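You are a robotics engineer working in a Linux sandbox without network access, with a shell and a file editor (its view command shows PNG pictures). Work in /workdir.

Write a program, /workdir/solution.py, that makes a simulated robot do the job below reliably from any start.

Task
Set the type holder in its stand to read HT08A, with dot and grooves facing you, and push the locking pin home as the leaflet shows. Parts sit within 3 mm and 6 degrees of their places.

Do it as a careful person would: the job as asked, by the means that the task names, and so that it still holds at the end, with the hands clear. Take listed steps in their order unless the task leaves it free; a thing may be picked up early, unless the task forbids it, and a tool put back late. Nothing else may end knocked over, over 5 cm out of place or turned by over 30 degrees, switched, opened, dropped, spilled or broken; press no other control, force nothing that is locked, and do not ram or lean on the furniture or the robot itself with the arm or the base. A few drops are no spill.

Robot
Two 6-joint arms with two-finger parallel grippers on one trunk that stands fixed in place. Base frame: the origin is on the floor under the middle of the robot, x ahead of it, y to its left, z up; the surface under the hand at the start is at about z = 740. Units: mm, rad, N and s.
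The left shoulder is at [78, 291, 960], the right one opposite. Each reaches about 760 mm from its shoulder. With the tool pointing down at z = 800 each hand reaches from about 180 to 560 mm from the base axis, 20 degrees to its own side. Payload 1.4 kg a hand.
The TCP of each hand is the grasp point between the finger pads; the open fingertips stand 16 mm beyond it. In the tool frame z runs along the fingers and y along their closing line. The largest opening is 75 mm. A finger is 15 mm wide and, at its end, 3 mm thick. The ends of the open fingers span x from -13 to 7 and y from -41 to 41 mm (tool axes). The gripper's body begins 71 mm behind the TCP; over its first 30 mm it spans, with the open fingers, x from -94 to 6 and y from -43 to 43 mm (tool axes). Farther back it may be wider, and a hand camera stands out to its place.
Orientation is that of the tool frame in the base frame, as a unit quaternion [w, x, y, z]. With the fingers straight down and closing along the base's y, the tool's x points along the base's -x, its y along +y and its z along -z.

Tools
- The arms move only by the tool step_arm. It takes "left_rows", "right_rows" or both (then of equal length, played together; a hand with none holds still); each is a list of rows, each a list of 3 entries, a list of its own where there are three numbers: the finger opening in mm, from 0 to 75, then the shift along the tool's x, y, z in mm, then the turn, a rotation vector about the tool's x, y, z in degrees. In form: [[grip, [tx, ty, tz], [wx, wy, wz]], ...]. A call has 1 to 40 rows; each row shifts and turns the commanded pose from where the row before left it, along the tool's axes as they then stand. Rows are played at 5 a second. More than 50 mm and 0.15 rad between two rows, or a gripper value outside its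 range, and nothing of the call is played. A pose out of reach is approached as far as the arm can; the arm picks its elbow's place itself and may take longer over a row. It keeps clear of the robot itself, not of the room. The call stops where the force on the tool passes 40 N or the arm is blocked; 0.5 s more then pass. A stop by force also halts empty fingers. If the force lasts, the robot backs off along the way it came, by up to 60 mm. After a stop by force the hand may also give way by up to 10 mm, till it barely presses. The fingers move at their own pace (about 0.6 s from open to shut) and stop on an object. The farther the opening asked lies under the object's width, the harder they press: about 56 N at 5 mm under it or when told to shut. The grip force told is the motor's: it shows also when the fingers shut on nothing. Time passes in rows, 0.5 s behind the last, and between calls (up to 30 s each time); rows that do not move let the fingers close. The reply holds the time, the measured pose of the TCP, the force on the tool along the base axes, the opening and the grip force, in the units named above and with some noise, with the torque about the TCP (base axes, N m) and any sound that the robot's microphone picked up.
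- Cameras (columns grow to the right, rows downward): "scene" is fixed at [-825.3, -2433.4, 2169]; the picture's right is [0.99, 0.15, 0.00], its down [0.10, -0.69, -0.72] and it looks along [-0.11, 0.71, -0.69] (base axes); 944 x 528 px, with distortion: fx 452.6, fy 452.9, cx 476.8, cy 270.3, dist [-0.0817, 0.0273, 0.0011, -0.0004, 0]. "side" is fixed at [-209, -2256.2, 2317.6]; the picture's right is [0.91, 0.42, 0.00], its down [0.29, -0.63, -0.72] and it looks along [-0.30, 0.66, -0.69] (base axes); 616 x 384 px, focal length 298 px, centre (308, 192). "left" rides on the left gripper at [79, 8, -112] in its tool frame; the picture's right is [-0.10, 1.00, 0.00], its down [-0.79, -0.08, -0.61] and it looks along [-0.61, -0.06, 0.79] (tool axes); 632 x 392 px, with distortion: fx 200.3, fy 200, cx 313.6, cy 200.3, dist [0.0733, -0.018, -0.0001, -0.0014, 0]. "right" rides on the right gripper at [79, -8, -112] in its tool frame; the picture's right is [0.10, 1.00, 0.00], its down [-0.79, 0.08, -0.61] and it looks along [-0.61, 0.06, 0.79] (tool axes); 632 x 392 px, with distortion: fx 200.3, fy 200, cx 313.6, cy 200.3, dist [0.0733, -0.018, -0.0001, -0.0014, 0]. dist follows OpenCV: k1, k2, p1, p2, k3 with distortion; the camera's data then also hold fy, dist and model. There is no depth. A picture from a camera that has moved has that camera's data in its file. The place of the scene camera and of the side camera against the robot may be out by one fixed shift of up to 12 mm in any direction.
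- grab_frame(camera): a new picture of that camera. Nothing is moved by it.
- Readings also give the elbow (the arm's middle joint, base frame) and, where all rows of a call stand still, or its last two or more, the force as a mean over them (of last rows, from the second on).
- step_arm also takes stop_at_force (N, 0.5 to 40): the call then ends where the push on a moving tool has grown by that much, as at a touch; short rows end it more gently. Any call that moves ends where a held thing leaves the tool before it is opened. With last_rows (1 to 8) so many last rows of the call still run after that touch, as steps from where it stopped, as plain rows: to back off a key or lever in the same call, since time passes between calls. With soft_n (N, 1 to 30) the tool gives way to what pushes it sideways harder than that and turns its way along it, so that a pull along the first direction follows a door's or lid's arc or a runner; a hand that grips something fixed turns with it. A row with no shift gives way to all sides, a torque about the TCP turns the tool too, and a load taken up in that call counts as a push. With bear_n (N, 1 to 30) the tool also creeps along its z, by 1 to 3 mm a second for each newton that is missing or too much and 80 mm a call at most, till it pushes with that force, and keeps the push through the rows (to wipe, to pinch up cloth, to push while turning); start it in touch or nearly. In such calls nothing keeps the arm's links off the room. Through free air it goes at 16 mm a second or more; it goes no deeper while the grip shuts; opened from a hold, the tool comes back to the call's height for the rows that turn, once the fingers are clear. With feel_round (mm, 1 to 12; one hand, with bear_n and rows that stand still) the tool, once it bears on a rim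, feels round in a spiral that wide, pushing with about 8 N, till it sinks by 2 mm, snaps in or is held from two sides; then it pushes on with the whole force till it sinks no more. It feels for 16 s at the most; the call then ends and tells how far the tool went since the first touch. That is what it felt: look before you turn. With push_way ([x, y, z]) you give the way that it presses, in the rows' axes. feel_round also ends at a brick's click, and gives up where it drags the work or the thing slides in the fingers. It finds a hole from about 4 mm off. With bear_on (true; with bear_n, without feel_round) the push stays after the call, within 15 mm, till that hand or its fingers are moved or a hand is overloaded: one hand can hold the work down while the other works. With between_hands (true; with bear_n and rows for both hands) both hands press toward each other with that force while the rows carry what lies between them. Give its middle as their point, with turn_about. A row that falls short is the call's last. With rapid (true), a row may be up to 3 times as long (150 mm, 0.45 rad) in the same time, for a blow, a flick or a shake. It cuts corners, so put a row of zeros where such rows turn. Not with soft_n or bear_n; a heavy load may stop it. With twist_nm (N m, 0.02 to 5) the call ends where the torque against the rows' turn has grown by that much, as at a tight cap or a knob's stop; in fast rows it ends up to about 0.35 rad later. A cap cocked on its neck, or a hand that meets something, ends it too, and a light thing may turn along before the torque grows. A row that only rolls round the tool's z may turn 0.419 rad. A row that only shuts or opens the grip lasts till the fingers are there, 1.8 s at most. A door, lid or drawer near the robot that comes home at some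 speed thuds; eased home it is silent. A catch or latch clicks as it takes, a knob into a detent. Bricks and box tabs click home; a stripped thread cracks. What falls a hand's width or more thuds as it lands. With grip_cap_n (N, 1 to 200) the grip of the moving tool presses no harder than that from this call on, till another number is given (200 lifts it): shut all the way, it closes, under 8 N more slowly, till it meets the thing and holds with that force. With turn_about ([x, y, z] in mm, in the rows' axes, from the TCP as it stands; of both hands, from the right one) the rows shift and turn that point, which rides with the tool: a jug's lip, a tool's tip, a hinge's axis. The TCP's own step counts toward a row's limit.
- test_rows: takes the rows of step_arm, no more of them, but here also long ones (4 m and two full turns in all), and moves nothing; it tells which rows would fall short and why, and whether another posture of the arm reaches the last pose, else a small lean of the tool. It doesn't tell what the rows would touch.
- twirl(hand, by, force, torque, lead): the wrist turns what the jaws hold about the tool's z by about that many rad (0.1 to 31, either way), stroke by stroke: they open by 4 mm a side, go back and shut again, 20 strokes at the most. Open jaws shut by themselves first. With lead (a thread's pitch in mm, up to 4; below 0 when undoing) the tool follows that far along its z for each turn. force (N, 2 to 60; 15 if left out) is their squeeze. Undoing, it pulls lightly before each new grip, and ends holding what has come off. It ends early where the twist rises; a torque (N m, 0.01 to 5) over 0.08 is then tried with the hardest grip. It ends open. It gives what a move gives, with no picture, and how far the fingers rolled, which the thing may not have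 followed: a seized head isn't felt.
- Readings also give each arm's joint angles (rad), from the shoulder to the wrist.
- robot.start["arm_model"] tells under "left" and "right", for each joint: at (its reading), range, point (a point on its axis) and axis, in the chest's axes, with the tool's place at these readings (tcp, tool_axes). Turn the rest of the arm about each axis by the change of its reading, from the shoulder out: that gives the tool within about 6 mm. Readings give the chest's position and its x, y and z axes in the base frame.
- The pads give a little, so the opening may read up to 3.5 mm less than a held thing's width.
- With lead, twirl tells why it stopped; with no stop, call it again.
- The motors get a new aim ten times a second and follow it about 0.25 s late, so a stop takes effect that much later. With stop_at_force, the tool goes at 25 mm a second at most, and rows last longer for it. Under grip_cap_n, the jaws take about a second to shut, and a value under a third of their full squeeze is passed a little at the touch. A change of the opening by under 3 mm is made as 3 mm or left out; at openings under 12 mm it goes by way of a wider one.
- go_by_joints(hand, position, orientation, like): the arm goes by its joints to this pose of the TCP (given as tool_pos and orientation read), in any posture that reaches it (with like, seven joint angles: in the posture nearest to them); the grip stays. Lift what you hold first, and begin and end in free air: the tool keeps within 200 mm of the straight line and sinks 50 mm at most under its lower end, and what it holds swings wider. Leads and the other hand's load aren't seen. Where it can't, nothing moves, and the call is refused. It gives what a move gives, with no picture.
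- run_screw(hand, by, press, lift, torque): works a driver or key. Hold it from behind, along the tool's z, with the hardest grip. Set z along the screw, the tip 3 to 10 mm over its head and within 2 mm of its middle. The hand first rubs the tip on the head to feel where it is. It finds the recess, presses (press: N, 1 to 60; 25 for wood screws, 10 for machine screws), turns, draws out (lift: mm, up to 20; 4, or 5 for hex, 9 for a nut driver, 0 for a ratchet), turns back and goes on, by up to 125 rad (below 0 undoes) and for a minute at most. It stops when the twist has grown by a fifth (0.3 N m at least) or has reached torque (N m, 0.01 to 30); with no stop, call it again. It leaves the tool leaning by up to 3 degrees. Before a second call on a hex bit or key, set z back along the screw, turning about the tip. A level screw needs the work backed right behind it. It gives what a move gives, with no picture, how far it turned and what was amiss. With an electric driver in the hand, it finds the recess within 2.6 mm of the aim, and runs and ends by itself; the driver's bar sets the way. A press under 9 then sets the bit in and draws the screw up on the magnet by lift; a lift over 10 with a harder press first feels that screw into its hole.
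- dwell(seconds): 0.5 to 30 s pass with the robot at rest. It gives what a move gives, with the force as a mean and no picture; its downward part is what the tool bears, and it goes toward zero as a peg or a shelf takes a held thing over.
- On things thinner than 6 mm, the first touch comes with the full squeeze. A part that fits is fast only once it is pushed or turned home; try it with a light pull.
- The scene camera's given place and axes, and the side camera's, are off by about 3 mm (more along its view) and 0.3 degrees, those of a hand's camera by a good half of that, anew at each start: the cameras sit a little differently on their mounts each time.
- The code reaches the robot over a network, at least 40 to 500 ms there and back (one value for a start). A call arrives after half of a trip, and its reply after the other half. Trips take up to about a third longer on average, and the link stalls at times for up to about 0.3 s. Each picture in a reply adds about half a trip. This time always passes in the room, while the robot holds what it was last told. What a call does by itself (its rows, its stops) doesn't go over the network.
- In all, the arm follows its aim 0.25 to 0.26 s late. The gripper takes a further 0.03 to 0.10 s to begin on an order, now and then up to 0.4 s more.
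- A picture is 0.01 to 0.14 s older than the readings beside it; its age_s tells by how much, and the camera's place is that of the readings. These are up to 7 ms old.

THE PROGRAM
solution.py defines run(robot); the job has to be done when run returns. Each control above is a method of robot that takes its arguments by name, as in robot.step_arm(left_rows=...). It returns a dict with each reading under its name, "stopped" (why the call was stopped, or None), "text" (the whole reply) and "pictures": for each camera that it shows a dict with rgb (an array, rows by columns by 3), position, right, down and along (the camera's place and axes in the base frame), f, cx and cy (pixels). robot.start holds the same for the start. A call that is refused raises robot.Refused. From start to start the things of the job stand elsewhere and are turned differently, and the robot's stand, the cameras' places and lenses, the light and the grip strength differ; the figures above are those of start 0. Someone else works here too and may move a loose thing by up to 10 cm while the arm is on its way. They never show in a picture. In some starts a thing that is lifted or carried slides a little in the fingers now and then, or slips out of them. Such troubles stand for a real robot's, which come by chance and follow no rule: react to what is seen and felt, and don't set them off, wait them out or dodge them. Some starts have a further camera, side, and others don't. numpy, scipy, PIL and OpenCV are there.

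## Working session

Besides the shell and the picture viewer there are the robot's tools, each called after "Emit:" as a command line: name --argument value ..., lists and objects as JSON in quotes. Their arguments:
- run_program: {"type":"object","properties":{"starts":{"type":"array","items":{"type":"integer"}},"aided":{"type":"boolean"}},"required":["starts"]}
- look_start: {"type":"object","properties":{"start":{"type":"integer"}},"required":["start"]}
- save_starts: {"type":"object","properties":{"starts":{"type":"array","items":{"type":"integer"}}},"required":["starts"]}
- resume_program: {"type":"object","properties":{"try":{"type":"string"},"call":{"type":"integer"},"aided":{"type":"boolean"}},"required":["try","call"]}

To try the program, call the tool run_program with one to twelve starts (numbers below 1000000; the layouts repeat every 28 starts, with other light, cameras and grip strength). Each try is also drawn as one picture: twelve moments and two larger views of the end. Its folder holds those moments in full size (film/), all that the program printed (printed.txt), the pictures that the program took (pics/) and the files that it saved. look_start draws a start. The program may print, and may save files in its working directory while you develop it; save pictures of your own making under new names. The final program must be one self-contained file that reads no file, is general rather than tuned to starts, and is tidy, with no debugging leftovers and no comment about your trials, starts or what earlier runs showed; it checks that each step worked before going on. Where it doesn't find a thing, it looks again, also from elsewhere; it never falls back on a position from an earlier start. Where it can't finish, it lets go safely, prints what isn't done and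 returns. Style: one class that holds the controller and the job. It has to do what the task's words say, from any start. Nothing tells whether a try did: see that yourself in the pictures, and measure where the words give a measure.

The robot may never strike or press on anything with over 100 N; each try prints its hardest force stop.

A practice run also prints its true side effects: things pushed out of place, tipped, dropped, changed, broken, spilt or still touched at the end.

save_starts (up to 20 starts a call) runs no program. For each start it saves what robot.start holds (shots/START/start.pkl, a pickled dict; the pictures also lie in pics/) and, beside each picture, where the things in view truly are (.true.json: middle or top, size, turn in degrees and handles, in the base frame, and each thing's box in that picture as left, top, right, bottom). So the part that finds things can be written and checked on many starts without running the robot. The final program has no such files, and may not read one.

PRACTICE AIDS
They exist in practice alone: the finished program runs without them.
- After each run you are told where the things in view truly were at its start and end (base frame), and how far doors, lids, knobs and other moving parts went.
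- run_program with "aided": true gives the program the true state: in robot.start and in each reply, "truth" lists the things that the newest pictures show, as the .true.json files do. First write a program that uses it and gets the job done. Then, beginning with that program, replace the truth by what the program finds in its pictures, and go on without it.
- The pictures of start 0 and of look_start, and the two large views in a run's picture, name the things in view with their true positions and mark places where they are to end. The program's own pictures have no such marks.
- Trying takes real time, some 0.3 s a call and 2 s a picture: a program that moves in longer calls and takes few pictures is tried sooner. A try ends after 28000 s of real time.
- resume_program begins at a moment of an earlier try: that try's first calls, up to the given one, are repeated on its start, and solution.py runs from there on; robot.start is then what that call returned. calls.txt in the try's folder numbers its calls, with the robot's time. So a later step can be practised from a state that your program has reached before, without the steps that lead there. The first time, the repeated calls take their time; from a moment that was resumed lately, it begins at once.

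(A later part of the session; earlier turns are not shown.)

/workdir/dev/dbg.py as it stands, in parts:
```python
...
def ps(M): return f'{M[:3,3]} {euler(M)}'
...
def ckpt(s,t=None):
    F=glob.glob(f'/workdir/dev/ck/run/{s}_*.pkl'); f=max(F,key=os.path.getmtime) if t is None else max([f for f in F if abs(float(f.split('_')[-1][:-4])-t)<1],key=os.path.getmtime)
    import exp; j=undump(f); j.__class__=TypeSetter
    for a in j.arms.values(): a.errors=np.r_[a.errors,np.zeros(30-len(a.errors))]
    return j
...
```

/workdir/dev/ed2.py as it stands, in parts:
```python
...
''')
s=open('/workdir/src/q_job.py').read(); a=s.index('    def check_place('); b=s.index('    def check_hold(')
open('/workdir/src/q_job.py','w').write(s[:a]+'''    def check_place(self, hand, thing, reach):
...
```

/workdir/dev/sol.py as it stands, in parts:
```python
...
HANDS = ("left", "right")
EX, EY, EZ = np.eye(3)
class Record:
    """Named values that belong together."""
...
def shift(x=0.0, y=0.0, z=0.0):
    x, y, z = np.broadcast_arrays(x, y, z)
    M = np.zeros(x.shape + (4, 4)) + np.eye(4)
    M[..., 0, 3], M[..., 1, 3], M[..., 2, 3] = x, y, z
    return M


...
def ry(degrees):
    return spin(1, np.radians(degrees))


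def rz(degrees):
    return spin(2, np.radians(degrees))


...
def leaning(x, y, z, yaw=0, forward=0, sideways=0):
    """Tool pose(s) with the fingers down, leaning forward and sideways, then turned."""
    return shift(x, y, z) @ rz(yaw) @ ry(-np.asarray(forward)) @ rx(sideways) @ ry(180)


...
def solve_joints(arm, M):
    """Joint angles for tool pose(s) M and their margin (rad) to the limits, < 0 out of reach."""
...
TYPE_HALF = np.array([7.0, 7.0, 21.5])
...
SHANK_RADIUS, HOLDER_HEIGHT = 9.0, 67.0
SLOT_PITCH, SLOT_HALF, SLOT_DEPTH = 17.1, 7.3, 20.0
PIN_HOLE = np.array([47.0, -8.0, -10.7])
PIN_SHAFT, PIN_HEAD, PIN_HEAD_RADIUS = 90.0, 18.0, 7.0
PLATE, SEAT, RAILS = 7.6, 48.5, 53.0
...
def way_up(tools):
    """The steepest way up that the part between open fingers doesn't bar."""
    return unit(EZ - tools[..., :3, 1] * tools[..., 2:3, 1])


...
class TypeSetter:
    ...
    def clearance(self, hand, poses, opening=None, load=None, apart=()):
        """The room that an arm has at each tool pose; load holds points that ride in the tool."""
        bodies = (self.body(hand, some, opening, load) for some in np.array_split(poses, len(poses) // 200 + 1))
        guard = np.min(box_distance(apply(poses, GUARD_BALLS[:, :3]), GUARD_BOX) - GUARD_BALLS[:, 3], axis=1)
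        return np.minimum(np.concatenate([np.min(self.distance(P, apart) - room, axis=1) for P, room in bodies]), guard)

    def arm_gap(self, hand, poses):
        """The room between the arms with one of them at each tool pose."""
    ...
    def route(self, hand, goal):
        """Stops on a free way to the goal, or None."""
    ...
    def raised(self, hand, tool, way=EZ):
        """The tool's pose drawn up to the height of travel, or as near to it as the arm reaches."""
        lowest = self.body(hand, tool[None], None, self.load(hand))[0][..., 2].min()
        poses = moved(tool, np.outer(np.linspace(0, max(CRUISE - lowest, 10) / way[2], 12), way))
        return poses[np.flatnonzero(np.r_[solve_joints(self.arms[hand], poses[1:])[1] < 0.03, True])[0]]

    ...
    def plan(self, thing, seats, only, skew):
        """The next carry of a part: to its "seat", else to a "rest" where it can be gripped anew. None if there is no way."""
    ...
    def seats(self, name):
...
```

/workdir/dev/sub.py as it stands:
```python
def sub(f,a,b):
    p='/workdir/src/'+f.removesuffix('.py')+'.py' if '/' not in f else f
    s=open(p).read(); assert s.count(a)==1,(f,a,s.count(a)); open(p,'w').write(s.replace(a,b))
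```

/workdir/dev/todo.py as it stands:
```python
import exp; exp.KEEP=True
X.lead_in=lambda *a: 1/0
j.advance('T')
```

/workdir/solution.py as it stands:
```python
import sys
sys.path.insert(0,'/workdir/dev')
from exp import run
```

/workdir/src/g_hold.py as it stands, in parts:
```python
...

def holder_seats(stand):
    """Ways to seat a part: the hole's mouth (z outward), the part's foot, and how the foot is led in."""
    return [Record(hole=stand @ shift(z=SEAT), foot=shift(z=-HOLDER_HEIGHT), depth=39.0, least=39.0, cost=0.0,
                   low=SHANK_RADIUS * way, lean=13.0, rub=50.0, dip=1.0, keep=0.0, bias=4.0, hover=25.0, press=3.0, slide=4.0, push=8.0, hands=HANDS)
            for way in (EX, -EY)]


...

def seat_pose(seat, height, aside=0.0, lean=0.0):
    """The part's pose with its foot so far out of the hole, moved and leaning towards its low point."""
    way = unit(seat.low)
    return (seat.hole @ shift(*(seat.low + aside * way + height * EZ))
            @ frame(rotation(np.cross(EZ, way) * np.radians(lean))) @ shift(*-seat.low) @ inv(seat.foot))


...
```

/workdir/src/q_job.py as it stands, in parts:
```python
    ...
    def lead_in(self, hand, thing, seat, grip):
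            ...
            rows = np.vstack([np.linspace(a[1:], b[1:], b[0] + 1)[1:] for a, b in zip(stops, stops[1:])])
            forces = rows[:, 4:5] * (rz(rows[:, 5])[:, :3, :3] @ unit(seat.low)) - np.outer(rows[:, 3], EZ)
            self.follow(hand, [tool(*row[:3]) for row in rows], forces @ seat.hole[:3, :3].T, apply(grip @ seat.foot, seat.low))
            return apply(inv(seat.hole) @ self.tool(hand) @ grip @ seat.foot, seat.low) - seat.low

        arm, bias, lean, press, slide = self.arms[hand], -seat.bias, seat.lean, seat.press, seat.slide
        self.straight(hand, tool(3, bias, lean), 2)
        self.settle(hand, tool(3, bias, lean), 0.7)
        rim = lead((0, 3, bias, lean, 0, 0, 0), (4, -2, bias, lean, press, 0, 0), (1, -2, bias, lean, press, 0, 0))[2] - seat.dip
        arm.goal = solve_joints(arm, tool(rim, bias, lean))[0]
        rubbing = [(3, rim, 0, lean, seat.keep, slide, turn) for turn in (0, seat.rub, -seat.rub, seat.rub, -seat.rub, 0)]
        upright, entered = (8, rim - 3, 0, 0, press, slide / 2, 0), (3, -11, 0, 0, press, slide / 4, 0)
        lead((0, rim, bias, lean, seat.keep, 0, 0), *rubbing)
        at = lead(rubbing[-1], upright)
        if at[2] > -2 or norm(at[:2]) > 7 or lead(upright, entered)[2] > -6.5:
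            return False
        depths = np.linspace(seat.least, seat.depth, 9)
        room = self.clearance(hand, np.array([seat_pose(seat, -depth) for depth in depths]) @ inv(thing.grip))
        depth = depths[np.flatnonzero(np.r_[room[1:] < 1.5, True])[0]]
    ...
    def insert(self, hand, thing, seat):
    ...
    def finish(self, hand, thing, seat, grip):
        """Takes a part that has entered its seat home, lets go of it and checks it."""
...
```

```bash
cd /workdir && cat src/n_find.py && cat dev/exp.py && cat dev/build.py && cat dev/dbg.py
```

```text
    # ------------------------------------------------------------ looking

    def look_at(self, hand, points, liking, reach=(175, 215, 270, 330, 400)):
        """A picture of the points from the free place whose line of sight is liked best, or None."""
        arm, points, here = self.arms[hand], np.array(points), self.tool(hand)
        targets = apply(arm.mount, (np.array(reach)[:, None, None] * SIGHTS).reshape(-1, 3))
        poses = (shift(*points.mean(axis=0)) @ OUTLOOKS[:, None] @ shift(*-targets.T)).reshape(-1, 4, 4)
        poses = np.concatenate([[here], poses[solve_joints(arm, poses)[1] > 0.12]])
        sights = (poses @ arm.mount)[:, :3, 3] - points.mean(axis=0)
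        merits = (liking(unit(sights)) - np.maximum(norm(sights), reach[0]) / 700 - angle_between(poses, here) / 1500
                  - norm(poses[:, :3, 3] - here[:3, 3]) / 4000 + 0.1 * (np.arange(len(poses)) == 0))
        order, tried = np.argsort(-merits), 0
        things = [thing for thing in self.others() if box_distance(apply(inv(thing.pose), points), thing.shape.boxes).min() > 0]
        for some in np.array_split(order, len(order) // 60 + 1):
            for i in some[(self.clearance(hand, poses[some]) > 18) & (self.arm_gap(hand, poses[some]) > 33)]:
                view = Record(lens=arm.lens, pose=poses[i] @ true_mount(arm))
                view.clear = erode(self.clear_pixels(hand, view), 9)
                ray = points.mean(axis=0) + np.outer(np.arange(25, 150, 5), unit(sights[i]))
                if in_sight(view, points, things).all() and (self.room is None or room_distance(self.room, ray).min() > 0):
                    if i == 0 or self.travel(hand, poses[i]):
                        return self.look(hand)
                    tried += 1
                    if tried > 3:
                        return None
        return None

    def look_from(self, points, direction, reach=(175, 215, 270)):
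        """A picture of the points from about this direction, by the free hand that is better placed."""
        middle, free = np.mean(points, axis=0), [hand for hand in HANDS if not self.arms[hand].held]

        def nearest_sight(hand):
            arm = self.arms[hand]
            poses = shift(*middle) @ OUTLOOKS @ shift(*-apply(arm.mount, reach[0] * EZ))
            sights = unit((poses @ arm.mount)[:, :3, 3] - middle) @ direction
            return np.max(sights * (solve_joints(arm, poses)[1] > 0.12)) - norm(self.tool(hand)[:3, 3] - middle) / 4000

        for hand in sorted(free, key=nearest_sight, reverse=True):
            other = other_hand(hand)
            if other in free and norm(self.tool(other)[:2, 3] - middle[:2]) < 250:
                self.travel(other, PARKED[other])
            view = self.look_at(hand, points, lambda sights: 2 * sights @ direction, reach)
            if view:
                return view
        return None

    def look_round(self, point, count=6):
        """Pictures of a place and its surroundings from all sides."""
        point = np.r_[point[:2], TABLE + 45]
        views = [self.look_from([point], unit([np.cos(angle), np.sin(angle), 1.1 + 0.7 * (k % 2)]), (230, 270))
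                 for k, angle in enumerate(np.linspace(0, 2 * np.pi, count, endpoint=False))]
        return [view for view in views if view]

    def survey(self, turn=0):
        """Pictures of the whole table from both hands."""
        views = []
        for hand in HANDS[::-1]:
            self.park(other_hand(hand))
            for k, place in enumerate(SURVEY[hand]):
                pose = leaning(*place) @ rz(turn)
                q, margin = solve_joints(self.arms[hand], pose)
                if margin > 0.03 and self.travel(hand, pose):
                    self.follow(hand, [tool_pose(self.arms[hand], q + NUDGES[k % 8])], hold=1)
                    views.append(self.look(hand))
        return views

    def calibrate(self, views):
        for hand, arm in self.arms.items():
            own = [view for view in views if view.hand == hand]
            arm.hue = table_hue(own)
            for view in own:
                mark_table(view, arm.hue)
        for reach, cell, sigma, step in ((16, 3, 5, 16), (8, 1.5, 1.5, 28), (4, 1.2, 0.7, 24)):
            adjust_errors(self.arms, views, match_table(views, reach, cell, step), sigma)
        for arm in self.arms.values():
            arm.masks = {}
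        self.table = table_map(views)

    # ------------------------------------------------------------ finding things

    def take_stock(self):
        """Calibrates the arms, finds the stand and the parts, and maps what else is on the table."""
        views = self.survey()
        self.calibrate(views)
        for turn in (20, -20, None):
            solid, extent = hull(vote(views))
            self.stand = find_fixture(STAND, views, solid, extent, 25)
            if self.stand and self.stand.agreement > 0.4:
                break
            if turn is None:
                raise Trouble("the stand isn't found")
            views = views[::2] + self.survey(turn)
        self.things, self.fixed = [self.stand], [self.stand]
        self.area = extent & (VOXELS[:, 1].reshape(GRID)[..., 0] > self.stand.pose[1, 3] - 330)
        for shape, name in ((TYPE_BLOCK, None), (HOLDER, "holder"), (HOLDER_BLOCK, None), (PIN, "pin"), (TYPE, "type")):
            if name:
                self.search(shape, views, self.area)
            else:
                block = find_fixture(shape, views, solid, self.area, 45, self.things)
                self.things += [block] if block and block.agreement > 0.4 else []
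        self.room = map_room(views, self.things, self.stand)

    def search(self, shape, views, area):
        """Looks in pictures for parts of a shape and takes note of those that show well."""
        votes, known = vote(views), self.others()
        if shape is TYPE:
            found, least = find_types(views, votes, area[..., None], known), 0.6
        elif shape is HOLDER:
            found, least = find_holder(views, hull(votes)[0], area, known), 0.44
        else:
            found, least = find_pin(views, votes, area, known), 0.36
        for thing in found:
            resting = shape is not PIN and come_to_rest(thing, views, known)
            likely = thing.agreement > (0.47 if resting and shape is TYPE else least)
            if thing.evidence > READABLE or likely and (shape is not TYPE or abs(sunk(thing, known)) < 4):
                self.things.append(thing)
                self.enrol(thing)
        if self.room:
            clear_room(self.room, [thing for thing in found if thing in self.things and thing.sure])

    def enrol(self, thing):
        """Files a part under its name, in place of any earlier sighting."""
        self.parts = {name: part for name, part in self.parts.items() if part is not thing}
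        if thing.shape is not TYPE or thing.evidence > READABLE:
            earlier = self.parts.get(thing.name, thing)
            if earlier is not thing and earlier not in self.fixed:
                self.forget(earlier)
            self.parts.setdefault(thing.name, thing)

    def forget(self, thing):
        self.things = [other for other in self.things if other is not thing]
        self.parts = {name: part for name, part in self.parts.items() if part is not thing}

    def inspect(self, thing):
        """Looks at a part from more sides until it is sure what it is and which way it faces."""
        def sides():
            for normal in np.array([EZ, -EZ, -EY, EY, EX, -EX] if thing.shape is TYPE else [-EY, EY]) @ thing.pose[:3, :3].T:
                yield normal, 0
            for swing in (-25, 25) if thing.evidence > 5 else ():
                for normal in np.array([EZ, -EY]) @ thing.pose[:3, :3].T:
                    yield normal, swing

        views, agreements, others, thing.inspected = [], [], self.others(thing), True
        for normal, swing in sides():
            if thing.sure or normal[2] < -0.6:
                continue
            rim = np.max(thing.shape.boxes[0] @ thing.pose[:3, :3].T @ normal)
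            view = self.look_from([thing.pose[:3, 3] + (rim + 1) * normal], apply(rz(swing), unit(normal + 0.6 * EZ)),
                                  (150, 180, 220))
            if view is None:
                continue
            shown = as_shown(thing, view, others)
            views, agreements = views + [view], agreements + [shown.agreement] * int(shown.samples > 35)
            if len(agreements) > 2 and np.mean(sorted(agreements)[-2:]) < 0.42:
                self.lose(thing)
                return False
            if thing.shape is TYPE:
                read_type(thing, read_view(view, shown.pose, others), others)
                self.enrol(thing)
            else:
                turn_to_dot(thing, views, others)
        return thing.sure
from dbg import *
import traceback,warnings; warnings.filterwarnings("ignore","Gimbal")
class Counted:
    def __init__(s,r,n=0): s.r=r; s.start=r.start; s.n=n; s.Refused=r.Refused; s.T={}
    def __getattr__(s,n):
        def f(**kw):
            s.n+=1; o=getattr(s.r,n)(**kw); s.last=o
            if n=='grab_frame' and o.get('truth'): s.T={NAMES.get(t['name'],t['name']):t for t in o['truth']}
            if n=='test_rows' and ('short' in o['text'] and 'no row' not in o['text'].lower()): print('   test_rows',o['text'][:200].replace(chr(10),' | '))
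            if o.get('stopped'): print('   !! stopped',o['stopped'],'call',s.n)
            return o
        return f
def f1(v): return '['+' '.join(f'{x:.1f}' for x in v)+']'
KEEP=False
class X(TypeSetter):
    before=None
    def say(s,*a): print(f'[{s.robot.n} t{s.reply["clock"]:.0f}]',*a,file=LOG,flush=True)
    def advance(s,name):
        s.ck(name); return super().advance(name)
    def ck(s,name):
        r=s.robot; s.robot=None; s.n0=r.n; rep=s.reply; s.reply={k:v for k,v in rep.items() if k not in('pictures','truth')}
        dump(s,f'/workdir/dev/ck/run/{os.getcwd().split("start")[-1]}_{rep["clock"]:.1f}.pkl'); s.robot=r
        s.say('== CK',name)
    def take_stock(s):
        if s.room: return
        super().take_stock(); s.say('stock',' '.join(f'{n}:{t.agreement:.2f}'+('' if t.sure else '?') for n,t in s.parts.items()),'unread',len(s.unread()),'stand',ps(s.stand.pose))
    def lay_down(s,h): s.say('!! lay_down'); super().lay_down(h)
    def best_plan(s,T,seats,only=None):
        p=super().best_plan(T,seats,only)
        if p: s.say('plan',T.name,p.hand,f'c{p.cost:.1f} o{p.opening:.0f}'+(f' SKEW{p.skew}' if p.skew else ''),gdesc(p.grasp),f'low {f1(p.seat.low)}' if p.seat else 'rest '+ps(p.rest))
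        else: s.say('plan NONE',T.name,ps(T.pose))
        return p
    def shot(s,tag,views,things,centre=None,keep=False):
        if KEEP or keep: dump(Record(views=[Record(**{k:x for k,x in v.__dict__.items() if k in('pose','lens','rgb','clear','hand')}) for v in views],things=things,others=s.others(*things),truth=s.robot.T.get(things[0].name),before=X.before,hue={h:a.hue for h,a in s.arms.items()},tools={h:s.tool(h) for h in HANDS},stand=s.stand.pose),f'{s.robot.n:03d}_{tag}.pkl')
        grid([draw(v,things,size=400,centre=centre or things[0],pad=22,others=s.others(*things),dots=tag!='insp',gain=1.6 if tag=='insp' else 1) for v in views],3,f'{s.robot.n:03d}_{tag}.png')
    def check_place(s,hand,T,reach):
        X.before=b=T.pose
        try: return super().check_place(hand,T,reach)
        finally: s.shot('place',[X.seen],[T]); s.say('  place',f'm{X.seen.matches}',f1(twist_between(X.seen.reckoned@inv(s.arms[hand].mount),X.seen.pose@inv(s.arms[hand].mount))*[1,1,1,57,57,57]),f'a{T.agreement:.2f} n{T.samples:.0f}',f1(twist_between(b,T.pose)*[1,1,1,57,57,57]))
    all=[]; log=None
    def look(s,hand): s.__class__.seen=super().look(hand); X.all=X.all[-3:]+[s.seen]; X.log is not None and X.log.append(s.seen); return s.seen
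    def two_views(s,*a):
        V=super().two_views(*a); X.V=V
        if len(V)<2: s.say('  ONE VIEW'); s.keep('oneview',a)
        return V
    def keep(s,tag,extra=None):
        r=s.robot; s.robot=None; s.reply={k:v for k,v in s.reply.items() if k not in('pictures','truth')}
        dump((s,extra),f'{r.n:03d}_{tag}.pkl'); s.robot=r
    def measure_grip(s,hand,points,axis,anchored,*a):
        T=s.arms[hand].held; b=T.grip; X.before=T.pose; g=super().measure_grip(hand,points,axis,anchored,*a)
        s.say('  grip',f'w{s.opening(hand)} a{T.agreement:.2f}','anch',*[f'{getattr(v,"agreement",0):.2f}/{v.matches}' for v in X.V],'slip',f1(twist_between(b,T.grip)*[1,1,1,57,57,57]),'corr',f1(twist_between(T.grip,g)*[1,1,1,57,57,57]))
        T.pose=s.tool(hand)@g; s.shot('grip',X.V,[T]+(s.fixed if anchored else [])); return g
    seat=None
    def play(s,hand,aims):
        try: super().play(hand,aims)
        except Trouble: s.say('PLAY',ps(aims[-1]),s.reply['stopped'],[l for l in s.reply['text'].split(chr(10)) if 'reach' in l],s.arm_gap(hand,[s.tool(hand)])); raise
    def follow(s,hand,poses,force=np.zeros(3),*a,**k):
        super().follow(hand,poses,force,*a,**k); T=s.arms[hand].held
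        if X.seat and T and np.any(force):
            g=sys._getframe(2).f_locals.get('grip',T.grip); P=inv(X.seat.hole)@s.tool(hand)@g@X.seat.foot
            X.stages.append(f1(apply(P,X.seat.low)-X.seat.low)+f'{np.array(s.reply[hand+"_ft_force"])@X.seat.hole[:3,2]:.0f}')
    def lead_in(s,hand,T,seat,grip):
        X.stages=[]; X.seat=seat; ok=None
        try: ok=super().lead_in(hand,T,seat,grip); return ok
        finally: s.say('  lead',ok,' '.join(X.stages).replace('  ',' ').replace('[ ','[')); X.seat=None
    def find_bore(s,hand,seat,grip):
        n=s.robot.n; ok=super().find_bore(hand,seat,grip); s.say('  bore',ok,'calls',s.robot.n-n,f1((inv(seat.hole)@s.tool(hand)@grip@seat.foot)[:3,3])); return ok
    def drive(s,hand,seat,grip):
        n=s.robot.n; super().drive(hand,seat,grip); s.say('  drive calls',s.robot.n-n,f1((inv(seat.hole)@s.tool(hand)@grip@seat.foot)[:3,3]))
    def check_seat(s,T,seat,views):
        X.all=list(views)
        try: super().check_seat(T,seat,views)
        finally:
            t=s.robot.T.get(T.name); s.say('  seat',f'a{T.agreement:.2f}',[round(float(v.agreement),2) for v in X.all],f1(twist_between(seat_pose(seat,-seat.depth),T.pose)*[1,1,1,57,57,57]),t and (t['centre'],t['yaw'],t['tilt']) or '')
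            s.shot('seat',X.all,[T]+[o for o in s.fixed if o is not T])
    def find(s,name):
        super().find(name); s.say('  find',name,name in s.parts and ps(s.parts[name].pose),'unread',len(s.unread()))
    def inspect(s,T):
        X.log=[]; r=super().inspect(T); V=X.log; X.log=None
        if V:
            s.shot('insp',V,[T],keep=True); s.say('  elev',[int(np.degrees(np.arcsin(unit(v.pose[:3,3]-T.pose[:3,3])[2]))) for v in V],[int(norm(v.pose[:3,3]-T.pose[:3,3])) for v in V])
        s.say('  inspect',T.name,r,f'a{T.agreement:.2f} e{getattr(T,"evidence",0):.0f}',ps(T.pose)); return r
    def attempt(s,action,*a):
        def logged(*a):
            try: return action(*a)
            except Trouble as e: s.say('!!',e); raise
            except Exception: s.say('!!!! EXC'); traceback.print_exc(file=LOG); raise
        if action==s.recover:
            try: logged()
            except Exception: pass
        else: super().attempt(logged,*a)
def run(robot):
    global T0,LOG; T0=time.time(); LOG=open('log.txt','w'); out=sys.stdout; sys.stdout=open('prints.txt','w') if 'work' in open('/workdir/dev/todo.py').read() else LOG
    if robot.start.get('clock',0)>0:
        F=glob.glob(f'/workdir/dev/ck/run/{os.getcwd().split("start")[-1]}_*.pkl'); c=robot.start['clock']; gap=lambda f:abs(float(f.split('_')[-1][:-4])-c)
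        best=min(map(gap,F)); f=max([f for f in F if gap(f)<best+1.5],key=os.path.getmtime); print('resume',c,f)
        j=undump(f); j.__dict__.setdefault('misses',[]); j.robot=Counted(robot,j.n0); j.note(robot.start); [a.masks.clear() for a in j.arms.values()]
    else: j=X(Counted(robot))
    try: exec(open('/workdir/dev/todo.py').read(),{**globals(),'j':j})
    except Exception: traceback.print_exc(file=LOG)
    j.say('end',round(time.time()-T0)); sys.stdout=out
import glob,sys
src=''.join(open(f).read() for f in sorted(glob.glob('/workdir/src/[a-z]_*.py')))
open('/workdir/dev/sol.py','w').write(src)
if 'final' in sys.argv: open('/workdir/solution.py','w').write(src)
import sys,pickle,time,os
sys.path.insert(0,'/workdir/dev')
from sol import *
np.set_printoptions(precision=2,suppress=True,linewidth=190)
DOWN=ry(180)
class Logged:
    def __init__(s,r): s.r=r; s.start=r.start; s.log=[('start',{},r.start)]; s.Refused=r.Refused
    def __getattr__(s,n):
        def f(**kw):
            o=getattr(s.r,n)(**kw); s.log.append((n,kw,o)); return o
        return f
    def save(s): pickle.dump(s.log,open('log.pkl','wb'))
class Fake:
    class Refused(Exception): pass
    def __init__(s,L): s.start=L[0][2]
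    def grab_frame(s,camera): return s.next
def load(run):
    import glob
    d=glob.glob(f'/workdir/runs/{int(run):03d}_*')[0] if str(run).isdigit() else run
    L=pickle.load(open(d+'/log.pkl','rb'))
    if L[0][2].get('clock',0)>0: L[0]=('start',{},pickle.load(open('/workdir/shots/%d/start.pkl'%int(d.split('start')[-1]),'rb')))
    r=Fake(L); j=TypeSetter(r); j.dir=d; j.L=L
    return j
def views(j,upto=None):
    j.views=[]
    for i,(n,kw,o) in enumerate(j.L[1:],1):
        if 'clock' in o: j.note(o)
        if n=='grab_frame':
            j.robot.next=o; v=TypeSetter.look(j,kw['camera']); v.call=i; v.truth=o.get('truth'); j.views.append(v)
            if upto and len(j.views)>=upto: break
    return j.views
def showcal(j):
    for h,a in j.arms.items():
        p=a.errors; print(h,'off',np.degrees(p[:6]),'mount',p[6:9],np.degrees(p[9:12]),'sag',np.degrees(p[12:18]),'back',np.degrees(p[18:24]),'base',p[24:27],np.degrees(p[27:29]))
def grid(ims,cols=3,out='/workdir/pics/m.png'):
    ims=[np.dstack([i]*3) if i.ndim==2 else i for i in ims]
    rows=[ims[i:i+cols] for i in range(0,len(ims),cols)]
    rows=[np.hstack([np.pad(i,((0,max(j.shape[0] for j in r)-i.shape[0]),(0,3),(0,0))) for i in r]) for r in rows if r]
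    W=max(r.shape[1] for r in rows); cv2.imwrite(out,np.vstack([np.pad(r,((0,3),(0,W-r.shape[1]),(0,0))) for r in rows])[...,::-1].astype(np.uint8))
def euler(M): return Rotation.from_matrix(M[:3,:3]).as_euler('xyz',True)
def draw(v,things,size=460,pad=14,gain=1.,dots=True,centre=None,others=()):
    U=[project(v,outline(detailed(t),t.pose,v,[o for o in [*things,*others] if o is not t])[0]) for t in things]
    A=project(v,np.vstack([apply(t.pose,t.shape.skin) for t in (things if centre is None else [centre])])); A=A[A[:,0]>-900]
    if not len(A): return np.zeros((size,size,3),np.uint8)
    c=(A.min(0)+A.max(0))/2;h=(A.max(0)-A.min(0)).max()/2+pad; s=size/2/h
    W=np.array([[s,0,s*(h-c[0])],[0,s,s*(h-c[1])]]);im=cv2.warpAffine(v.rgb,W,(size,size),flags=cv2.INTER_CUBIC)
    im=np.clip(255*(im/255.*gain)**(0.8 if gain>1 else 1),0,255).astype(np.uint8)
    if dots:
      for u,col in zip(U,[(0,255,0),(255,255,0),(255,0,255),(0,255,255)]*9):
        for p in u@W[:,:2].T+W[:,2]: cv2.circle(im,tuple(int(x) for x in p*16),12,col,-1,cv2.LINE_AA,4)
    return im
thing=sighting
def seterr(j,f='/workdir/dev/err11.pkl'):
    for h,(e,hue) in pickle.load(open(f,'rb')).items(): j.arms[h].errors=e; j.arms[h].hue=hue
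    return j
def ps(M): return f'{M[:3,3]} {euler(M)}'
import glob
SETS={int(d.split('start')[-1]):d for d in sorted(glob.glob('/workdir/runs/01[789]_*')) if os.path.exists(d+'/log.pkl') and os.path.getsize(d+'/log.pkl')>1e7}
NAMES={'figure eight type':'8','figure zero type':'0','type holder':'holder','locking pin':'pin',**{f'letter {c} type':c.upper() for c in 'ahtvmx'}}
def dataset(s,fresh=False):
    j=load(SETS[s]); V=views(j); f=f'/workdir/dev/ck/cal{s}.pkl'
    if fresh or not os.path.exists(f):
        t=time.time(); j.calibrate(V)
        pickle.dump(({h:(a.errors,a.hue) for h,a in j.arms.items()},[v.scatter for v in V]),open(f,'wb'))
    E,S=pickle.load(open(f,'rb'))
    for h,(e,hue) in E.items(): j.arms[h].errors=e; j.arms[h].hue=hue
    for v,sc in zip(V,S): v.scatter=sc; place_view(j.arms[v.hand],v); mark_table(v,j.arms[v.hand].hue)
    j.T={NAMES.get(t['name'],t['name']):t for v in V for t in v.truth}
    return j,V
PAL=np.array([(0,0,60),(200,200,200),(200,120,40),(0,0,0),(255,255,0),(255,0,0),(0,140,255),(0,200,0)],np.uint8)
def topimg(a,lo,hi,k=2.2):
    im=cv2.applyColorMap(np.clip((a[::-1,::-1]-lo)/(hi-lo)*255,0,255).astype(np.uint8),cv2.COLORMAP_TURBO)[...,::-1]
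    return cv2.resize(im,None,fx=k,fy=k,interpolation=cv2.INTER_NEAREST)
def tilt(M): return np.degrees(np.arccos(np.clip(M[2,2],-1,1)))
def nearest(j,p):
    n=min(j.T,key=lambda n:norm(np.array(j.T[n]['centre'])-p)); return n,np.round(p-j.T[n]['centre'],1)
def basics(s,fresh=False):
    j,V=dataset(s); f=f'/workdir/dev/ck/bas{s}.pkl'; W=vote(V); solid,ext=hull(W)
    if fresh or not os.path.exists(f):
        st=find_fixture(STAND,V,solid,ext,25); H=find_holder(V,solid,ext,[st]); P=find_pin(V,W,ext,[st,H]); pickle.dump([t.pose for t in (st,H,P)],open(f,'wb'))
    B=[thing(sh,p) for sh,p in zip((STAND,HOLDER,PIN),pickle.load(open(f,'rb')))]
    return j,V,W,solid,ext,B

def stocked(s,fresh=False):
    f=f'/workdir/dev/ck/stock{s}.pkl'
    if fresh or not os.path.exists(f):
        j,V=dataset(s); j.survey=lambda: V; j.calibrate=lambda v: None; t=time.time(); j.take_stock(); print('stock',round(time.time()-t,1))
        del j.survey,j.calibrate,j.views,j.L; j.robot=None; j.reply={k:v for k,v in j.reply.items() if k!='pictures'}; dump(j,f)
    return undump(f)
SHAPES=dict(TYPE=TYPE,HOLDER=HOLDER,STAND=STAND,PIN=PIN,TYPE_BLOCK=TYPE_BLOCK,HOLDER_BLOCK=HOLDER_BLOCK)
def dump(o,f):
    class P(pickle.Pickler):
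        def persistent_id(s,x): return next((k for k,v in SHAPES.items() if v is x),None)
    with open(f,'wb') as h: P(h).dump(o)
def undump(f):
    class U(pickle.Unpickler):
        def persistent_load(s,k): return SHAPES[k]
    return U(open(f,'rb')).load()
def gdesc(G): return f"{G[:3,3]+PAD*G[:3,2]} x{G[:3,0].round(1)} z{G[:3,2].round(1)}"
def ckpt(s,t=None):
    F=glob.glob(f'/workdir/dev/ck/run/{s}_*.pkl'); f=max(F,key=os.path.getmtime) if t is None else max([f for f in F if abs(float(f.split('_')[-1][:-4])-t)<1],key=os.path.getmtime)
    import exp; j=undump(f); j.__class__=TypeSetter
    for a in j.arms.values(): a.errors=np.r_[a.errors,np.zeros(30-len(a.errors))]
    return j
def why(j,T):
    for h in HANDS:
        G=T.shape.grasps; e=j.effort(h,T.pose@G); k=np.isfinite(e); out=[h,'effort',k.sum()]
        if k.any():
            t=T.pose@G[k]; P,r=j.body(h,t,round(T.shape.width+8),None); d=j.distance(P,[T])-r; b=d.min(1).argmax()
            out+=['best room',d[b].min().round(1),'at',P[b,d[b].argmin()],'room only',(room_distance(j.room,P)-r).min(1).max().round(1),'access',np.isfinite(j.access(h,T,T.pose,G)[0]).sum()]
        print(*out)
```

```bash
cd /workdir && python3 - <<'E'
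import sys; sys.path.insert(0,'dev')
from sub import sub
f='src/g_hold.py'
s=open(f).read()
a=s.index('def holder_seats'); b=s.index('def seat_pose')
s=s[:a]+'''# A seat is one way to set a part. hole: its mouth (z outward); foot: the end of the part that enters; low: the foot's
# point that leads; depth, least (mm): how far it goes in, and how far it has to be led; lean (degrees), bias and
# hover (mm): how it comes; press, keep, slide and push (N): the forces to land, to stay down, to rub and to finish.


def holder_seats(stand):
    return [Record(hole=stand @ shift(z=SEAT), foot=shift(z=-HOLDER_HEIGHT), low=SHANK_RADIUS * way, depth=39.0,
                   least=39.0, lean=13.0, bias=4.0, hover=25.0, press=3.0, keep=2.0, slide=4.0, push=8.0, cost=0.0,
                   hands=HANDS) for way in (EX, -EY)]


def type_seats(holder, slot):
    return [Record(hole=holder @ shift((slot - 2) * SLOT_PITCH), foot=shift(z=-TYPE_HALF[2]),
                   low=np.array([7.0, back, 0]), depth=SLOT_DEPTH, least=8.0, lean=lean, bias=bias, hover=33.0,
                   press=2.5, keep=3.0, slide=4.2, push=4.0, cost=0.3 * (back < 0) + 2.0 * (lean < 20), hands=HANDS)
            for lean, bias in ((21.0, 5.8), (14.0, 4.2)) for back in (7, -7)]


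def pin_seats(holder):
    return [Record(hole=holder @ shift(*PIN_HOLE) @ ry(90) @ rz(roll), foot=shift(-PIN_SHAFT) @ ry(90), low=0 * EX,
                   depth=90.0, least=87.5, lean=0.0, bias=0.0, hover=22.0, push=12.0, cost=0.0, hands=HANDS[1:])
            for roll in (0, -20, 20)]


'''+s[b:]
open(f,'w').write(s)
sub('src/q_job.py',"(1, -2, bias, lean, press, 0, 0))[2] - seat.dip","(1, -2, bias, lean, press, 0, 0))[2] - 1")
sub('src/q_job.py',"for turn in (0, seat.rub, -seat.rub, seat.rub, -seat.rub, 0)]","for turn in (0, 50, -50, 50, -50, 0)]")
E
python3 dev/build.py; grep -n "" runs/061_*start6/log.txt | sed -n 1,70p | cut -c1-220
```

```text
1:[62 t134] stock holder:0.55 pin:0.61 T:0.71 8:0.70 X:0.73 V:0.77 H:0.61 0:0.67 M:0.69 unread 1 stand [423.28  51.13 738.62] [ -0.    -0.1  -89.75]
2:[62 t134] == CK holder
3:[62 t134] plan holder left c5.6 o43 [ 0.   0.  -9.5] x[-1.   0.   0.2] z[-0.2  0.  -1. ] low [-0.0 -9.0 -0.0]
4:[65 t169]   place m154 [-0.7 0.2 -0.7 0.0 0.2 0.0] a0.72 n156 [-0.7 -0.5 -0.3 0.1 -0.1 -0.3]
5:[67 t171]   place m211 [-0.6 0.4 -0.1 0.0 0.1 0.0] a0.72 n156 [0.1 -0.1 -0.1 -0.2 0.1 0.3]
6:[77 t191]   grip w27.0 a0.52 anch 0.55/122 0.51/84 slip [1.2 -0.6 0.4 0.4 -0.9 0.3] corr [-1.7 -2.9 -1.2 -0.4 0.0 -0.2]
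7:[80 t194]   grip w27.0 a0.43 anch 0.62/109 0.45/80 slip [0.3 -0.0 -0.8 0.4 0.6 -0.3] corr [-1.5 1.0 -3.3 0.9 -0.1 0.2]
8:[91 t222]   lead True [-2.8 5.2 0.8]4 [-1.5 -1.3 -0.6]-4 [0.7 -1.7 -4.6]-4 [-0.9 -1.2 -13.3]-4 [-0.5 0.5 -37.2]13
9:[99 t239]   seat a0.58 [0.56, 0.46] [0.0 -0.0 -0.5 -0.1 -0.5 0.1] 
10:[99 t239] == CK H
11:[99 t239] plan H left c16.1 o30 [ 0.  0. 18.] x[-0.9  0.   0.3] z[-0.3  0.  -0.9] rest [300.  300.  761.5] [  0.   0. -90.]
12:[101 t248]   place m212 [0.2 0.2 -0.4 0.1 0.1 0.1] a0.61 n90 [0.4 -0.0 0.0 0.1 -0.0 -0.1]
13:[103 t250]   place m205 [-0.1 0.7 -0.1 0.1 0.2 0.1] a0.62 n90 [-0.4 0.4 0.1 0.2 0.0 2.9]
14:[117 t284]   grip w13.2 a0.65 anch 0.00/130 0.00/7 slip [1.2 0.0 -2.3 1.0 -0.6 0.1] corr [-1.7 -0.1 -0.5 -0.1 -0.1 0.0]
15:[127 t302] == CK H
16:[127 t302] plan H left c3.3 o30 [-0. -3.  6.] x[-0. -1.  0.] z[-0. -0. -1.] low [7.0 -7.0 0.0]
17:[129 t309]   place m82 [-0.9 0.7 0.1 -0.1 0.1 -0.1] a0.64 n118 [-3.8 2.9 -0.0 -0.1 -0.1 -0.8]
18:[131 t311]   place m49 [-1.4 0.6 -0.5 0.0 -0.2 -0.2] a0.64 n118 [-0.4 -0.1 -0.1 0.0 -0.2 -0.2]
19:[145 t344]   grip w13.2 a0.56 anch 0.67/245 0.42/83 slip [-0.7 -0.1 -0.9 -0.1 -2.8 0.2] corr [0.1 -1.6 1.2 -0.2 1.3 0.3]
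20:[148 t346]   grip w13.2 a0.51 anch 0.63/195 0.44/85 slip [0.2 -0.1 -0.4 0.3 0.0 0.1] corr [-0.1 -1.2 1.0 -0.0 1.0 0.3]
21:[159 t372]   lead True [-3.5 2.5 -1.1]10 [1.7 -1.9 -2.9]-2 [2.1 -2.2 -5.4]-1 [0.9 -1.4 -12.6]-1 [0.9 -0.8 -18.5]5
22:[167 t388]   seat a0.60 [0.65, 0.53] [0.3 0.0 0.3 -0.8 1.3 -1.0] 
23:[167 t388] == CK T
24:[167 t388] plan T left c5.9 o30 [ 3.  0. 15.] x[-0.9  0.  -0.5] z[ 0.5  0.  -0.9] low [7.0 7.0 0.0]
25:[169 t394]   place m102 [-1.3 -0.3 -0.6 0.1 0.0 -0.2] a0.62 n84 [1.4 0.5 -0.1 -0.1 -0.2 -0.5]
26:[171 t396]   place m83 [-0.6 -0.5 -0.3 0.1 0.1 -0.2] a0.64 n84 [0.7 0.2 -0.1 -0.0 -0.1 -0.2]
27:[186 t427]   grip w13.2 a0.38 anch 0.53/162 0.62/74 slip [0.0 -0.2 0.4 -0.4 1.2 -0.0] corr [-0.1 0.9 -1.6 0.0 -0.5 0.2]
28:[189 t430]   grip w13.2 a0.59 anch 0.44/107 0.60/70 slip [-0.3 -0.1 0.6 0.1 0.7 -0.1] corr [0.8 1.4 -2.0 0.2 -0.7 -0.0]
29:[200 t456]   lead True [-3.5 -2.2 -1.5]4 [0.7 3.3 -2.7]-1 [0.7 2.3 -7.2]-2 [0.1 2.6 -10.4]1 [-0.3 1.9 -17.1]0
30:[209 t474]   seat a0.55 [0.56, 0.54] [0.3 -0.1 1.4 0.0 1.3 -0.0] 
31:[209 t474] == CK 0
32:[209 t474] plan 0 left c14.3 o30 [ 3. -0.  0.] x[ 1. -0.  0.] z[ 0. -0. -1.] rest [340.  300.  761.5] [  0.   0. -90.]
33:[211 t480]   place m133 [0.5 0.9 -0.4 0.0 0.1 -0.0] a0.68 n94 [0.1 -0.7 -0.1 -0.3 -0.1 -1.3]
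34:[213 t483]   place m110 [0.4 0.5 -0.2 0.0 0.0 -0.1] a0.62 n94 [0.0 -0.4 -0.2 -0.3 0.2 -1.6]
35:[221 t504]   ONE VIEW
36:[221 t504]   grip w13.2 a0.52 anch 0.00/147 slip [-1.9 -0.5 1.5 -0.2 0.8 -0.0] corr [-0.4 2.2 -0.3 -0.1 -0.2 0.0]
37:[227 t517] == CK 0
38:[227 t517] plan 0 left c4.3 o30 [3. 0. 6.] x[-1.  0.  0.] z[-0.  0. -1.] low [7.0 -7.0 0.0]
39:[229 t526]   place m70 [-1.3 -0.4 -0.2 0.3 0.2 0.0] a0.34 n94 [0.3 6.7 -0.1 0.0 -0.0 -1.6]
40:[231 t529]   place m93 [-1.1 0.2 0.1 -0.1 0.1 -0.1] a0.31 n94 [0.0 0.0 0.0 0.0 0.0 0.0]
41:[231 t529] !! the type 0 is not where it was
42:[234 t536] == CK 0
43:[246 t564]   find 0 False unread 2
44:[246 t564] == CK 0
45:[250 t584]   elev [57, 40] [190, 166]
46:[250 t584]   inspect A True a0.64 e22 [435.31 145.12 746.22] [  90.      0.06 -176.32]
47:[250 t584]   find 0 False unread 1
48:[250 t584] == CK 0
49:[266 t628]   elev [67, 34, 37, 57, 88, 56, 43, 42] [159, 169, 157, 185, 158, 185, 158, 159]
50:[266 t628]   inspect 0 True a0.62 e21 [340.51 309.38 745.92] [-172.68  -89.85   83.35]
51:[266 t628]   find 0 [340.51 309.38 745.92] [-172.68  -89.85   83.35] unread 0
52:[266 t628] == CK 0
53:[266 t628] plan 0 left c31.7 o30 [3. 0. 0.] x[0. 0. 1.] z[-1.  0.  0.] rest [400. 320. 747.] [  0. -90.   0.]
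54:[268 t637]   place m75 [-1.3 -1.5 -0.0 0.2 0.2 -0.3] a0.47 n94 [-0.2 0.0 -0.1 -0.0 0.0 -0.6]
55:[270 t640]   place m82 [-0.7 0.2 0.2 0.1 0.1 -0.1] a0.46 n94 [0.1 -0.2 0.0 -0.1 0.1 -0.2]
56:[278 t660]   ONE VIEW
57:[278 t660]   grip w13.3 a0.52 anch 0.00/72 slip [1.3 -0.2 1.7 0.1 1.3 0.2] corr [0.5 -0.4 0.3 -0.0 -0.2 -0.1]
58:[284 t672] == CK 0
59:[284 t672] plan 0 left c21.0 o30 [ 3.  0. 18.] x[-0.6  0.   0.8] z[-0.8  0.  -0.6] rest [260.  320.  761.5] [  0.   0. -45.]
60:[286 t678]   place m55 [-0.2 0.3 0.4 0.2 -0.2 0.1] a0.54 n94 [-1.0 0.1 -0.2 0.0 0.0 -0.8]
61:[288 t681]   place m17 [-0.2 -0.0 0.4 0.3 -0.0 0.0] a0.61 n94 [1.1 -0.5 -0.4 0.1 0.2 -0.3]
62:[303 t712]   grip w13.2 a0.61 anch 0.00/85 0.00/98 slip [-1.4 0.1 1.0 -0.0 0.5 -0.3] corr [-0.6 -1.2 0.6 0.2 -0.1 -0.0]
63:[309 t725] == CK 0
64:[309 t725] plan 0 left c4.5 o30 [3. 0. 6.] x[-1.  0.  0.] z[-0.  0. -1.] low [7.0 -7.0 0.0]
65:[311 t730]   place m109 [-1.1 0.8 0.5 -0.2 -0.1 -0.2] a0.63 n94 [0.1 -1.1 -0.0 -0.2 0.1 -0.4]
66:[313 t732]   place m81 [-1.3 -0.1 0.1 0.1 -0.0 -0.1] a0.53 n94 [-0.0 -0.8 -0.2 0.0 -0.2 -0.1]
67:[324 t759]   grip w13.2 a0.62 anch 0.57/134 0.53/124 slip [-1.4 -0.6 0.4 0.3 -0.9 0.1] corr [-0.6 0.2 -1.2 0.5 -0.2 -0.2]
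68:[329 t766]   grip w13.2 a0.52 anch 0.58/121 0.50/104 slip [0.5 -0.2 -0.7 0.1 0.6 0.0] corr [-1.0 -0.3 -0.8 0.3 -0.2 0.0]
69:[340 t791]   lead True [-4.3 5.6 -0.4]5 [0.5 -0.8 -2.3]-1 [1.7 -2.9 -6.9]-0 [0.2 -1.7 -11.3]4 [-0.2 -0.7 -18.2]10
70:[348 t807]   seat a0.52 [0.57, 0.49] [0.3 -0.2 0.3 -0.1 1.7 -1.0] 
```

```bash
cd /workdir && grep -n "" runs/061_*start6/log.txt | sed -n 70,140p | cut -c1-200 | grep -v "place m\|grip w"
```

```text
70:[348 t807]   seat a0.52 [0.57, 0.49] [0.3 -0.2 0.3 -0.1 1.7 -1.0] 
71:[348 t807] == CK 8
72:[348 t807] plan 8 left c4.8 o30 [3. 0. 6.] x[-1.  0.  0.] z[-0.  0. -1.] low [7.0 -7.0 0.0]
77:[380 t875]   lead True [-4.5 4.0 -0.6]1 [2.1 -0.9 -0.3]-0 [3.1 -2.7 -3.6]-0 [1.0 -1.4 -9.9]6 [0.1 -1.8 -13.2]19
78:[388 t891]   seat a0.57 [0.58, 0.46] [0.7 -0.1 0.4 0.1 1.1 0.3] 
79:[388 t891] == CK A
80:[388 t891] plan A left c22.6 o30 [ 0.  3. 18.] x[ 0.   0.5 -0.9] z[-0.  -0.9 -0.5] rest [400.  320.  761.5] [ 0.  0. 90.]
84:[409 t945] == CK A
85:[409 t945] plan A left c4.5 o30 [ 3.  0. 11.] x[-1.   0.  -0.2] z[ 0.2  0.  -1. ] low [7.0 -7.0 0.0]
90:[443 t1025]   lead True [-3.8 0.4 -2.2]3 [1.4 -1.7 -2.9]1 [2.8 -2.6 -8.1]1 [0.8 -2.0 -13.0]1 [0.6 -1.5 -19.9]11
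91:[451 t1041]   seat a0.62 [0.56, 0.45] [0.4 -0.3 0.6 0.2 0.4 0.2] 
92:[451 t1041] == CK pin
93:[451 t1041] plan pin left c23.1 o30 [6. 0. 4.] x[-1.  0.  0.] z[-0.  0. -1.] rest [240.   248.02 747.66] [  0.   -2.9 -90. ]
96:[467 t1081]   ONE VIEW
98:[475 t1097] == CK pin
99:[475 t1097] plan pin right c10.6 o30 [12. -0.  2.] x[ 0.9 -0.  -0.5] z[-0.5  0.  -0.9] low [0.0 0.0 0.0]
100:[476 t1102] !! no free way for the right arm
101:[476 t1102] == CK pin
102:[476 t1102] plan pin right c12.6 o30 [12. -0.  2.] x[ 0.9 -0.  -0.5] z[-0.5  0.  -0.9] low [0.0 0.0 0.0]
103:[476 t1102] !! no free way for the right arm
104:[476 t1102] == CK pin
105:[476 t1102] plan pin right c14.6 o30 [12. -0.  2.] x[ 0.9 -0.  -0.5] z[-0.5  0.  -0.9] low [0.0 0.0 0.0]
106:[476 t1102] !! no free way for the right arm
107:[476 t1102] == CK pin
108:[476 t1102] plan pin right c16.6 o30 [12. -0.  2.] x[ 0.9 -0.  -0.5] z[-0.5  0.  -0.9] low [0.0 0.0 0.0]
109:[476 t1102] !! no free way for the right arm
110:[476 t1102] == CK pin
111:[476 t1102] plan pin right c18.6 o30 [12. -0.  2.] x[ 0.9 -0.  -0.5] z[-0.5  0.  -0.9] low [0.0 0.0 0.0]
112:[476 t1102] !! no free way for the right arm
113:[476 t1102] == CK pin
114:[476 t1102] plan pin right c20.6 o30 [12. -0.  2.] x[ 0.9 -0.  -0.5] z[-0.5  0.  -0.9] low [0.0 0.0 0.0]
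115:[476 t1102] !! no free way for the right arm
116:[476 t1102] == CK pin
117:[476 t1102] plan pin right c22.6 o30 [12. -0.  2.] x[ 0.9 -0.  -0.5] z[-0.5  0.  -0.9] low [0.0 0.0 0.0]
118:[476 t1102] !! no free way for the right arm
119:[476 t1102] == CK pin
120:[476 t1102] plan pin right c24.6 o30 [12. -0.  2.] x[ 0.9 -0.  -0.5] z[-0.5  0.  -0.9] low [0.0 0.0 0.0]
121:[476 t1102] !! no free way for the right arm
122:[476 t1102] == CK pin
123:[476 t1102] plan pin left c25.8 o30 [9. 0. 4.] x[ 0.9 -0.  -0.3] z[-0.3  0.  -0.9] rest [ 431.53 -111.53  747.66] [  0.   -2.9 135. ]
127:[497 t1183] == CK pin
128:[497 t1183] plan pin right c10.5 o30 [12. -0.  2.] x[ 0.9 -0.  -0.5] z[-0.5  0.  -0.9] low [0.0 0.0 0.0]
133:[528 t1260]   bore True calls 3 [-1.3 0.0 -16.6]
134:[536 t1276]   drive calls 8 [-2.8 -1.0 -96.3]
135:[543 t1289]   seat a0.72 [0.52, 0.46] [0.9 -0.3 -0.9 0.6 0.0 1.0] 
136:[544 t1295] end 841
```

```bash
cd /workdir && cat > /tmp/t6.py <<'E'
import sys; sys.path.insert(0,'/workdir/dev')
from dbg import *
j=ckpt(6,1102)
for h in HANDS: print(h,ps(j.tool(h)))
T=j.parts['pin']; j.failures=[]
st=j.plan(T,j.seats('pin'),None,0); print(st.hand,st.cost)
tool=T.pose@st.grasp; g=j.raised('right',tool,way_up(tool)); print(ps(g), j.arm_gap('right',[g,tool]), j.route('right',g) is not None)
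for P in [(290,335,950),(330,400,960),(250,450,960),(380,420,980),(400,400,1000),(200,480,980),(300,430,1020)]:
  for yaw in (0,30,-30):
    pose=leaning(*P,yaw); q,m=solve_joints(j.arms['left'],pose); j.arms['left'].q=q
    print(P,yaw,round(float(m),2),j.arm_gap('right',[g,tool]).round(),j.clearance('left',pose[None]).round())
print(j.room.wall)
E
python3 /tmp/t6.py; cat src/c_hand.py | sed -n 1,75p
```

```text
left [289.91 333.31 950.91] [179.98   0.11 179.85]
right [ 309.67 -370.41  950.09] [-179.95   -0.28  179.88]
right 9.319090014612069
[240.   231.68 841.54] [180.   27.1 -90. ] [-22.97  24.64] True
(290, 335, 950) 0 0.34 [-21.  27.] [28.]
(290, 335, 950) 30 0.34 [-5. 44.] [-12.]
(290, 335, 950) -30 0.34 [-29.  21.] [14.]
(330, 400, 960) 0 0.27 [26. 52.] [-38.]
(330, 400, 960) 30 0.27 [27. 53.] [-77.]
(330, 400, 960) -30 0.28 [25. 51.] [-51.]
(250, 450, 960) 0 0.3 [30. 55.] [-88.]
(250, 450, 960) 30 0.3 [32. 56.] [-127.]
(250, 450, 960) -30 0.3 [29. 54.] [-101.]
(380, 420, 980) 0 0.12 [24. 52.] [-58.]
(380, 420, 980) 30 0.12 [26. 53.] [-97.]
(380, 420, 980) -30 0.14 [25. 52.] [-71.]
(400, 400, 1000) 0 0.0 [20. 51.] [-38.]
(400, 400, 1000) 30 0.0 [21. 52.] [-77.]
(400, 400, 1000) -30 0.03 [20. 51.] [-51.]
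(200, 480, 980) 0 0.22 [34. 58.] [-118.]
(200, 480, 980) 30 0.22 [35. 60.] [-157.]
(200, 480, 980) -30 0.21 [33. 58.] [-131.]
(300, 430, 1020) 0 0.05 [28. 53.] [-68.]
(300, 430, 1020) 30 0.04 [29. 54.] [-107.]
(300, 430, 1020) -30 0.05 [27. 53.] [-81.]
432.0


# ---------------------------------------------------------------- the hand's own shape

# A finger from tip to root: z, far edge in x, thickness (tool frame, mm).
FINGER = np.array([(15, -7, 3), (0, -20, 5.5), (-13, -33, 8), (-32, -56, 16), (-42, -87, 20),
                   (-53, -96, 25), (-70, -96, 25)])
FINGER_BACK = 7.0
HAND_BOXES = [((-95, -44, -101), (7, 44, -68)), ((-80, -36, -145), (-8, 36, -101)),
              ((-8, -24, -135), (70, 24, -112)), ((64, -30, -146), (101, 30, -101)),
              ((-82, -40, -205), (-6, 40, -145))]
HAND_OUTLINE = np.array([((-96, -62, -205), (7, 62, -32)), ((-56, -54, -32), (7, 54, 15)),
                         ((7, -30, -146), (101, 30, -101))], float)
TRUNK = np.array([((-110, -490, 830), (150, 490, 902)), ((-110, -40, 900), (-20, 40, 1500)),
                  ((20, 250, 900), (130, 350, 1020)), ((20, -350, 900), (130, -250, 1020))], float)
# The robot's own guard keeps about these balls on the hand (centre, radius) out of this box.
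GUARD_BALLS = np.array([(-41, 0, -83, 82), (-29, 0, -38, 71), (67, 0, -125, 36)], float)
GUARD_BOX = np.array([((-110, -490, 799), (150, 490, 860))], float)


def spaced(a, b, gap):
    return np.linspace(a, b, max(2, int(np.ceil(np.max(np.abs(np.subtract(b, a))) / gap)) + 1))


def box_skin(low, high, gap):
    P = np.stack(np.meshgrid(*[spaced(a, b, gap) for a, b in zip(low, high)]), axis=-1).reshape(-1, 3)
    return P[np.any((P == low) | (P == high), axis=1)]


@lru_cache(maxsize=None)
def hand_pieces(opening, gap=10.0):
    """Points on the convex pieces of a hand."""
    pieces = []
    for side in (-1, 1):
        for a, b in zip(FINGER, FINGER[1:]):
            fine = gap * (0.6 if b[0] > -20 else 1.2)
            pieces.append(np.array([(x, side * (opening / 2 + y), z)
                                    for z, edge, thick in spaced(a, b, 1.5 * fine)
                                    for x in spaced(edge, FINGER_BACK, fine) for y in (0, thick)]))
    return pieces + [box_skin(low, high, 1.6 * gap) for low, high in HAND_BOXES]


@lru_cache(maxsize=None)
def hand_points(opening):
    """Points on a hand and the room to allow round each."""
    P = np.unique(np.vstack(hand_pieces(opening, 9.0)[:4] + hand_pieces(opening, 9.0)[6:10]
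                            + hand_pieces(opening, 14.0)[4:6] + hand_pieces(opening, 14.0)[10:]), axis=0)
    return P, np.interp(P[:, 2], (-70, -10, 5), (7, 2, 0))


def box_distance(P, boxes):
    """How far points lie outside the nearest of some boxes."""
    d = np.abs(P[..., None, :] - boxes.mean(axis=1)) - (boxes[:, 1] - boxes[:, 0]) / 2
    return (norm(np.maximum(d, 0)) + np.minimum(d.max(axis=-1), 0)).min(axis=-1)


def fill_hull(mask, uv):
    uv = uv[uv[:, 0] > -900]
    if len(uv) > 2:
        cv2.fillConvexPoly(mask, cv2.convexHull(np.round(uv).astype(np.int32)), 1)


def own_hand_mask(lens, mount, opening):
    mask = np.zeros(lens.size[::-1], np.uint8)
    for piece in hand_pieces(opening, 7.0)[:-3]:
        fill_hull(mask, to_pixels(lens, apply(inv(mount), piece)))
    return dilate(mask, 5)


def arm_beads(frames):
    """Centres and radii of balls that cover an arm from the shoulder to the wrist."""
    p = frames[..., :3, 3]
    t = np.linspace(0, 1, 6)[:, None]
    beads = [p[..., i, None, :] * (1 - t) + p[..., i + 1, None, :] * t for i in (1, 2)]
    return np.concatenate(beads + [p[..., 4:5, :]], axis=-2), np.r_[[50.0] * 6, 62, 60, 55, 50, 45, 42, 45]
```

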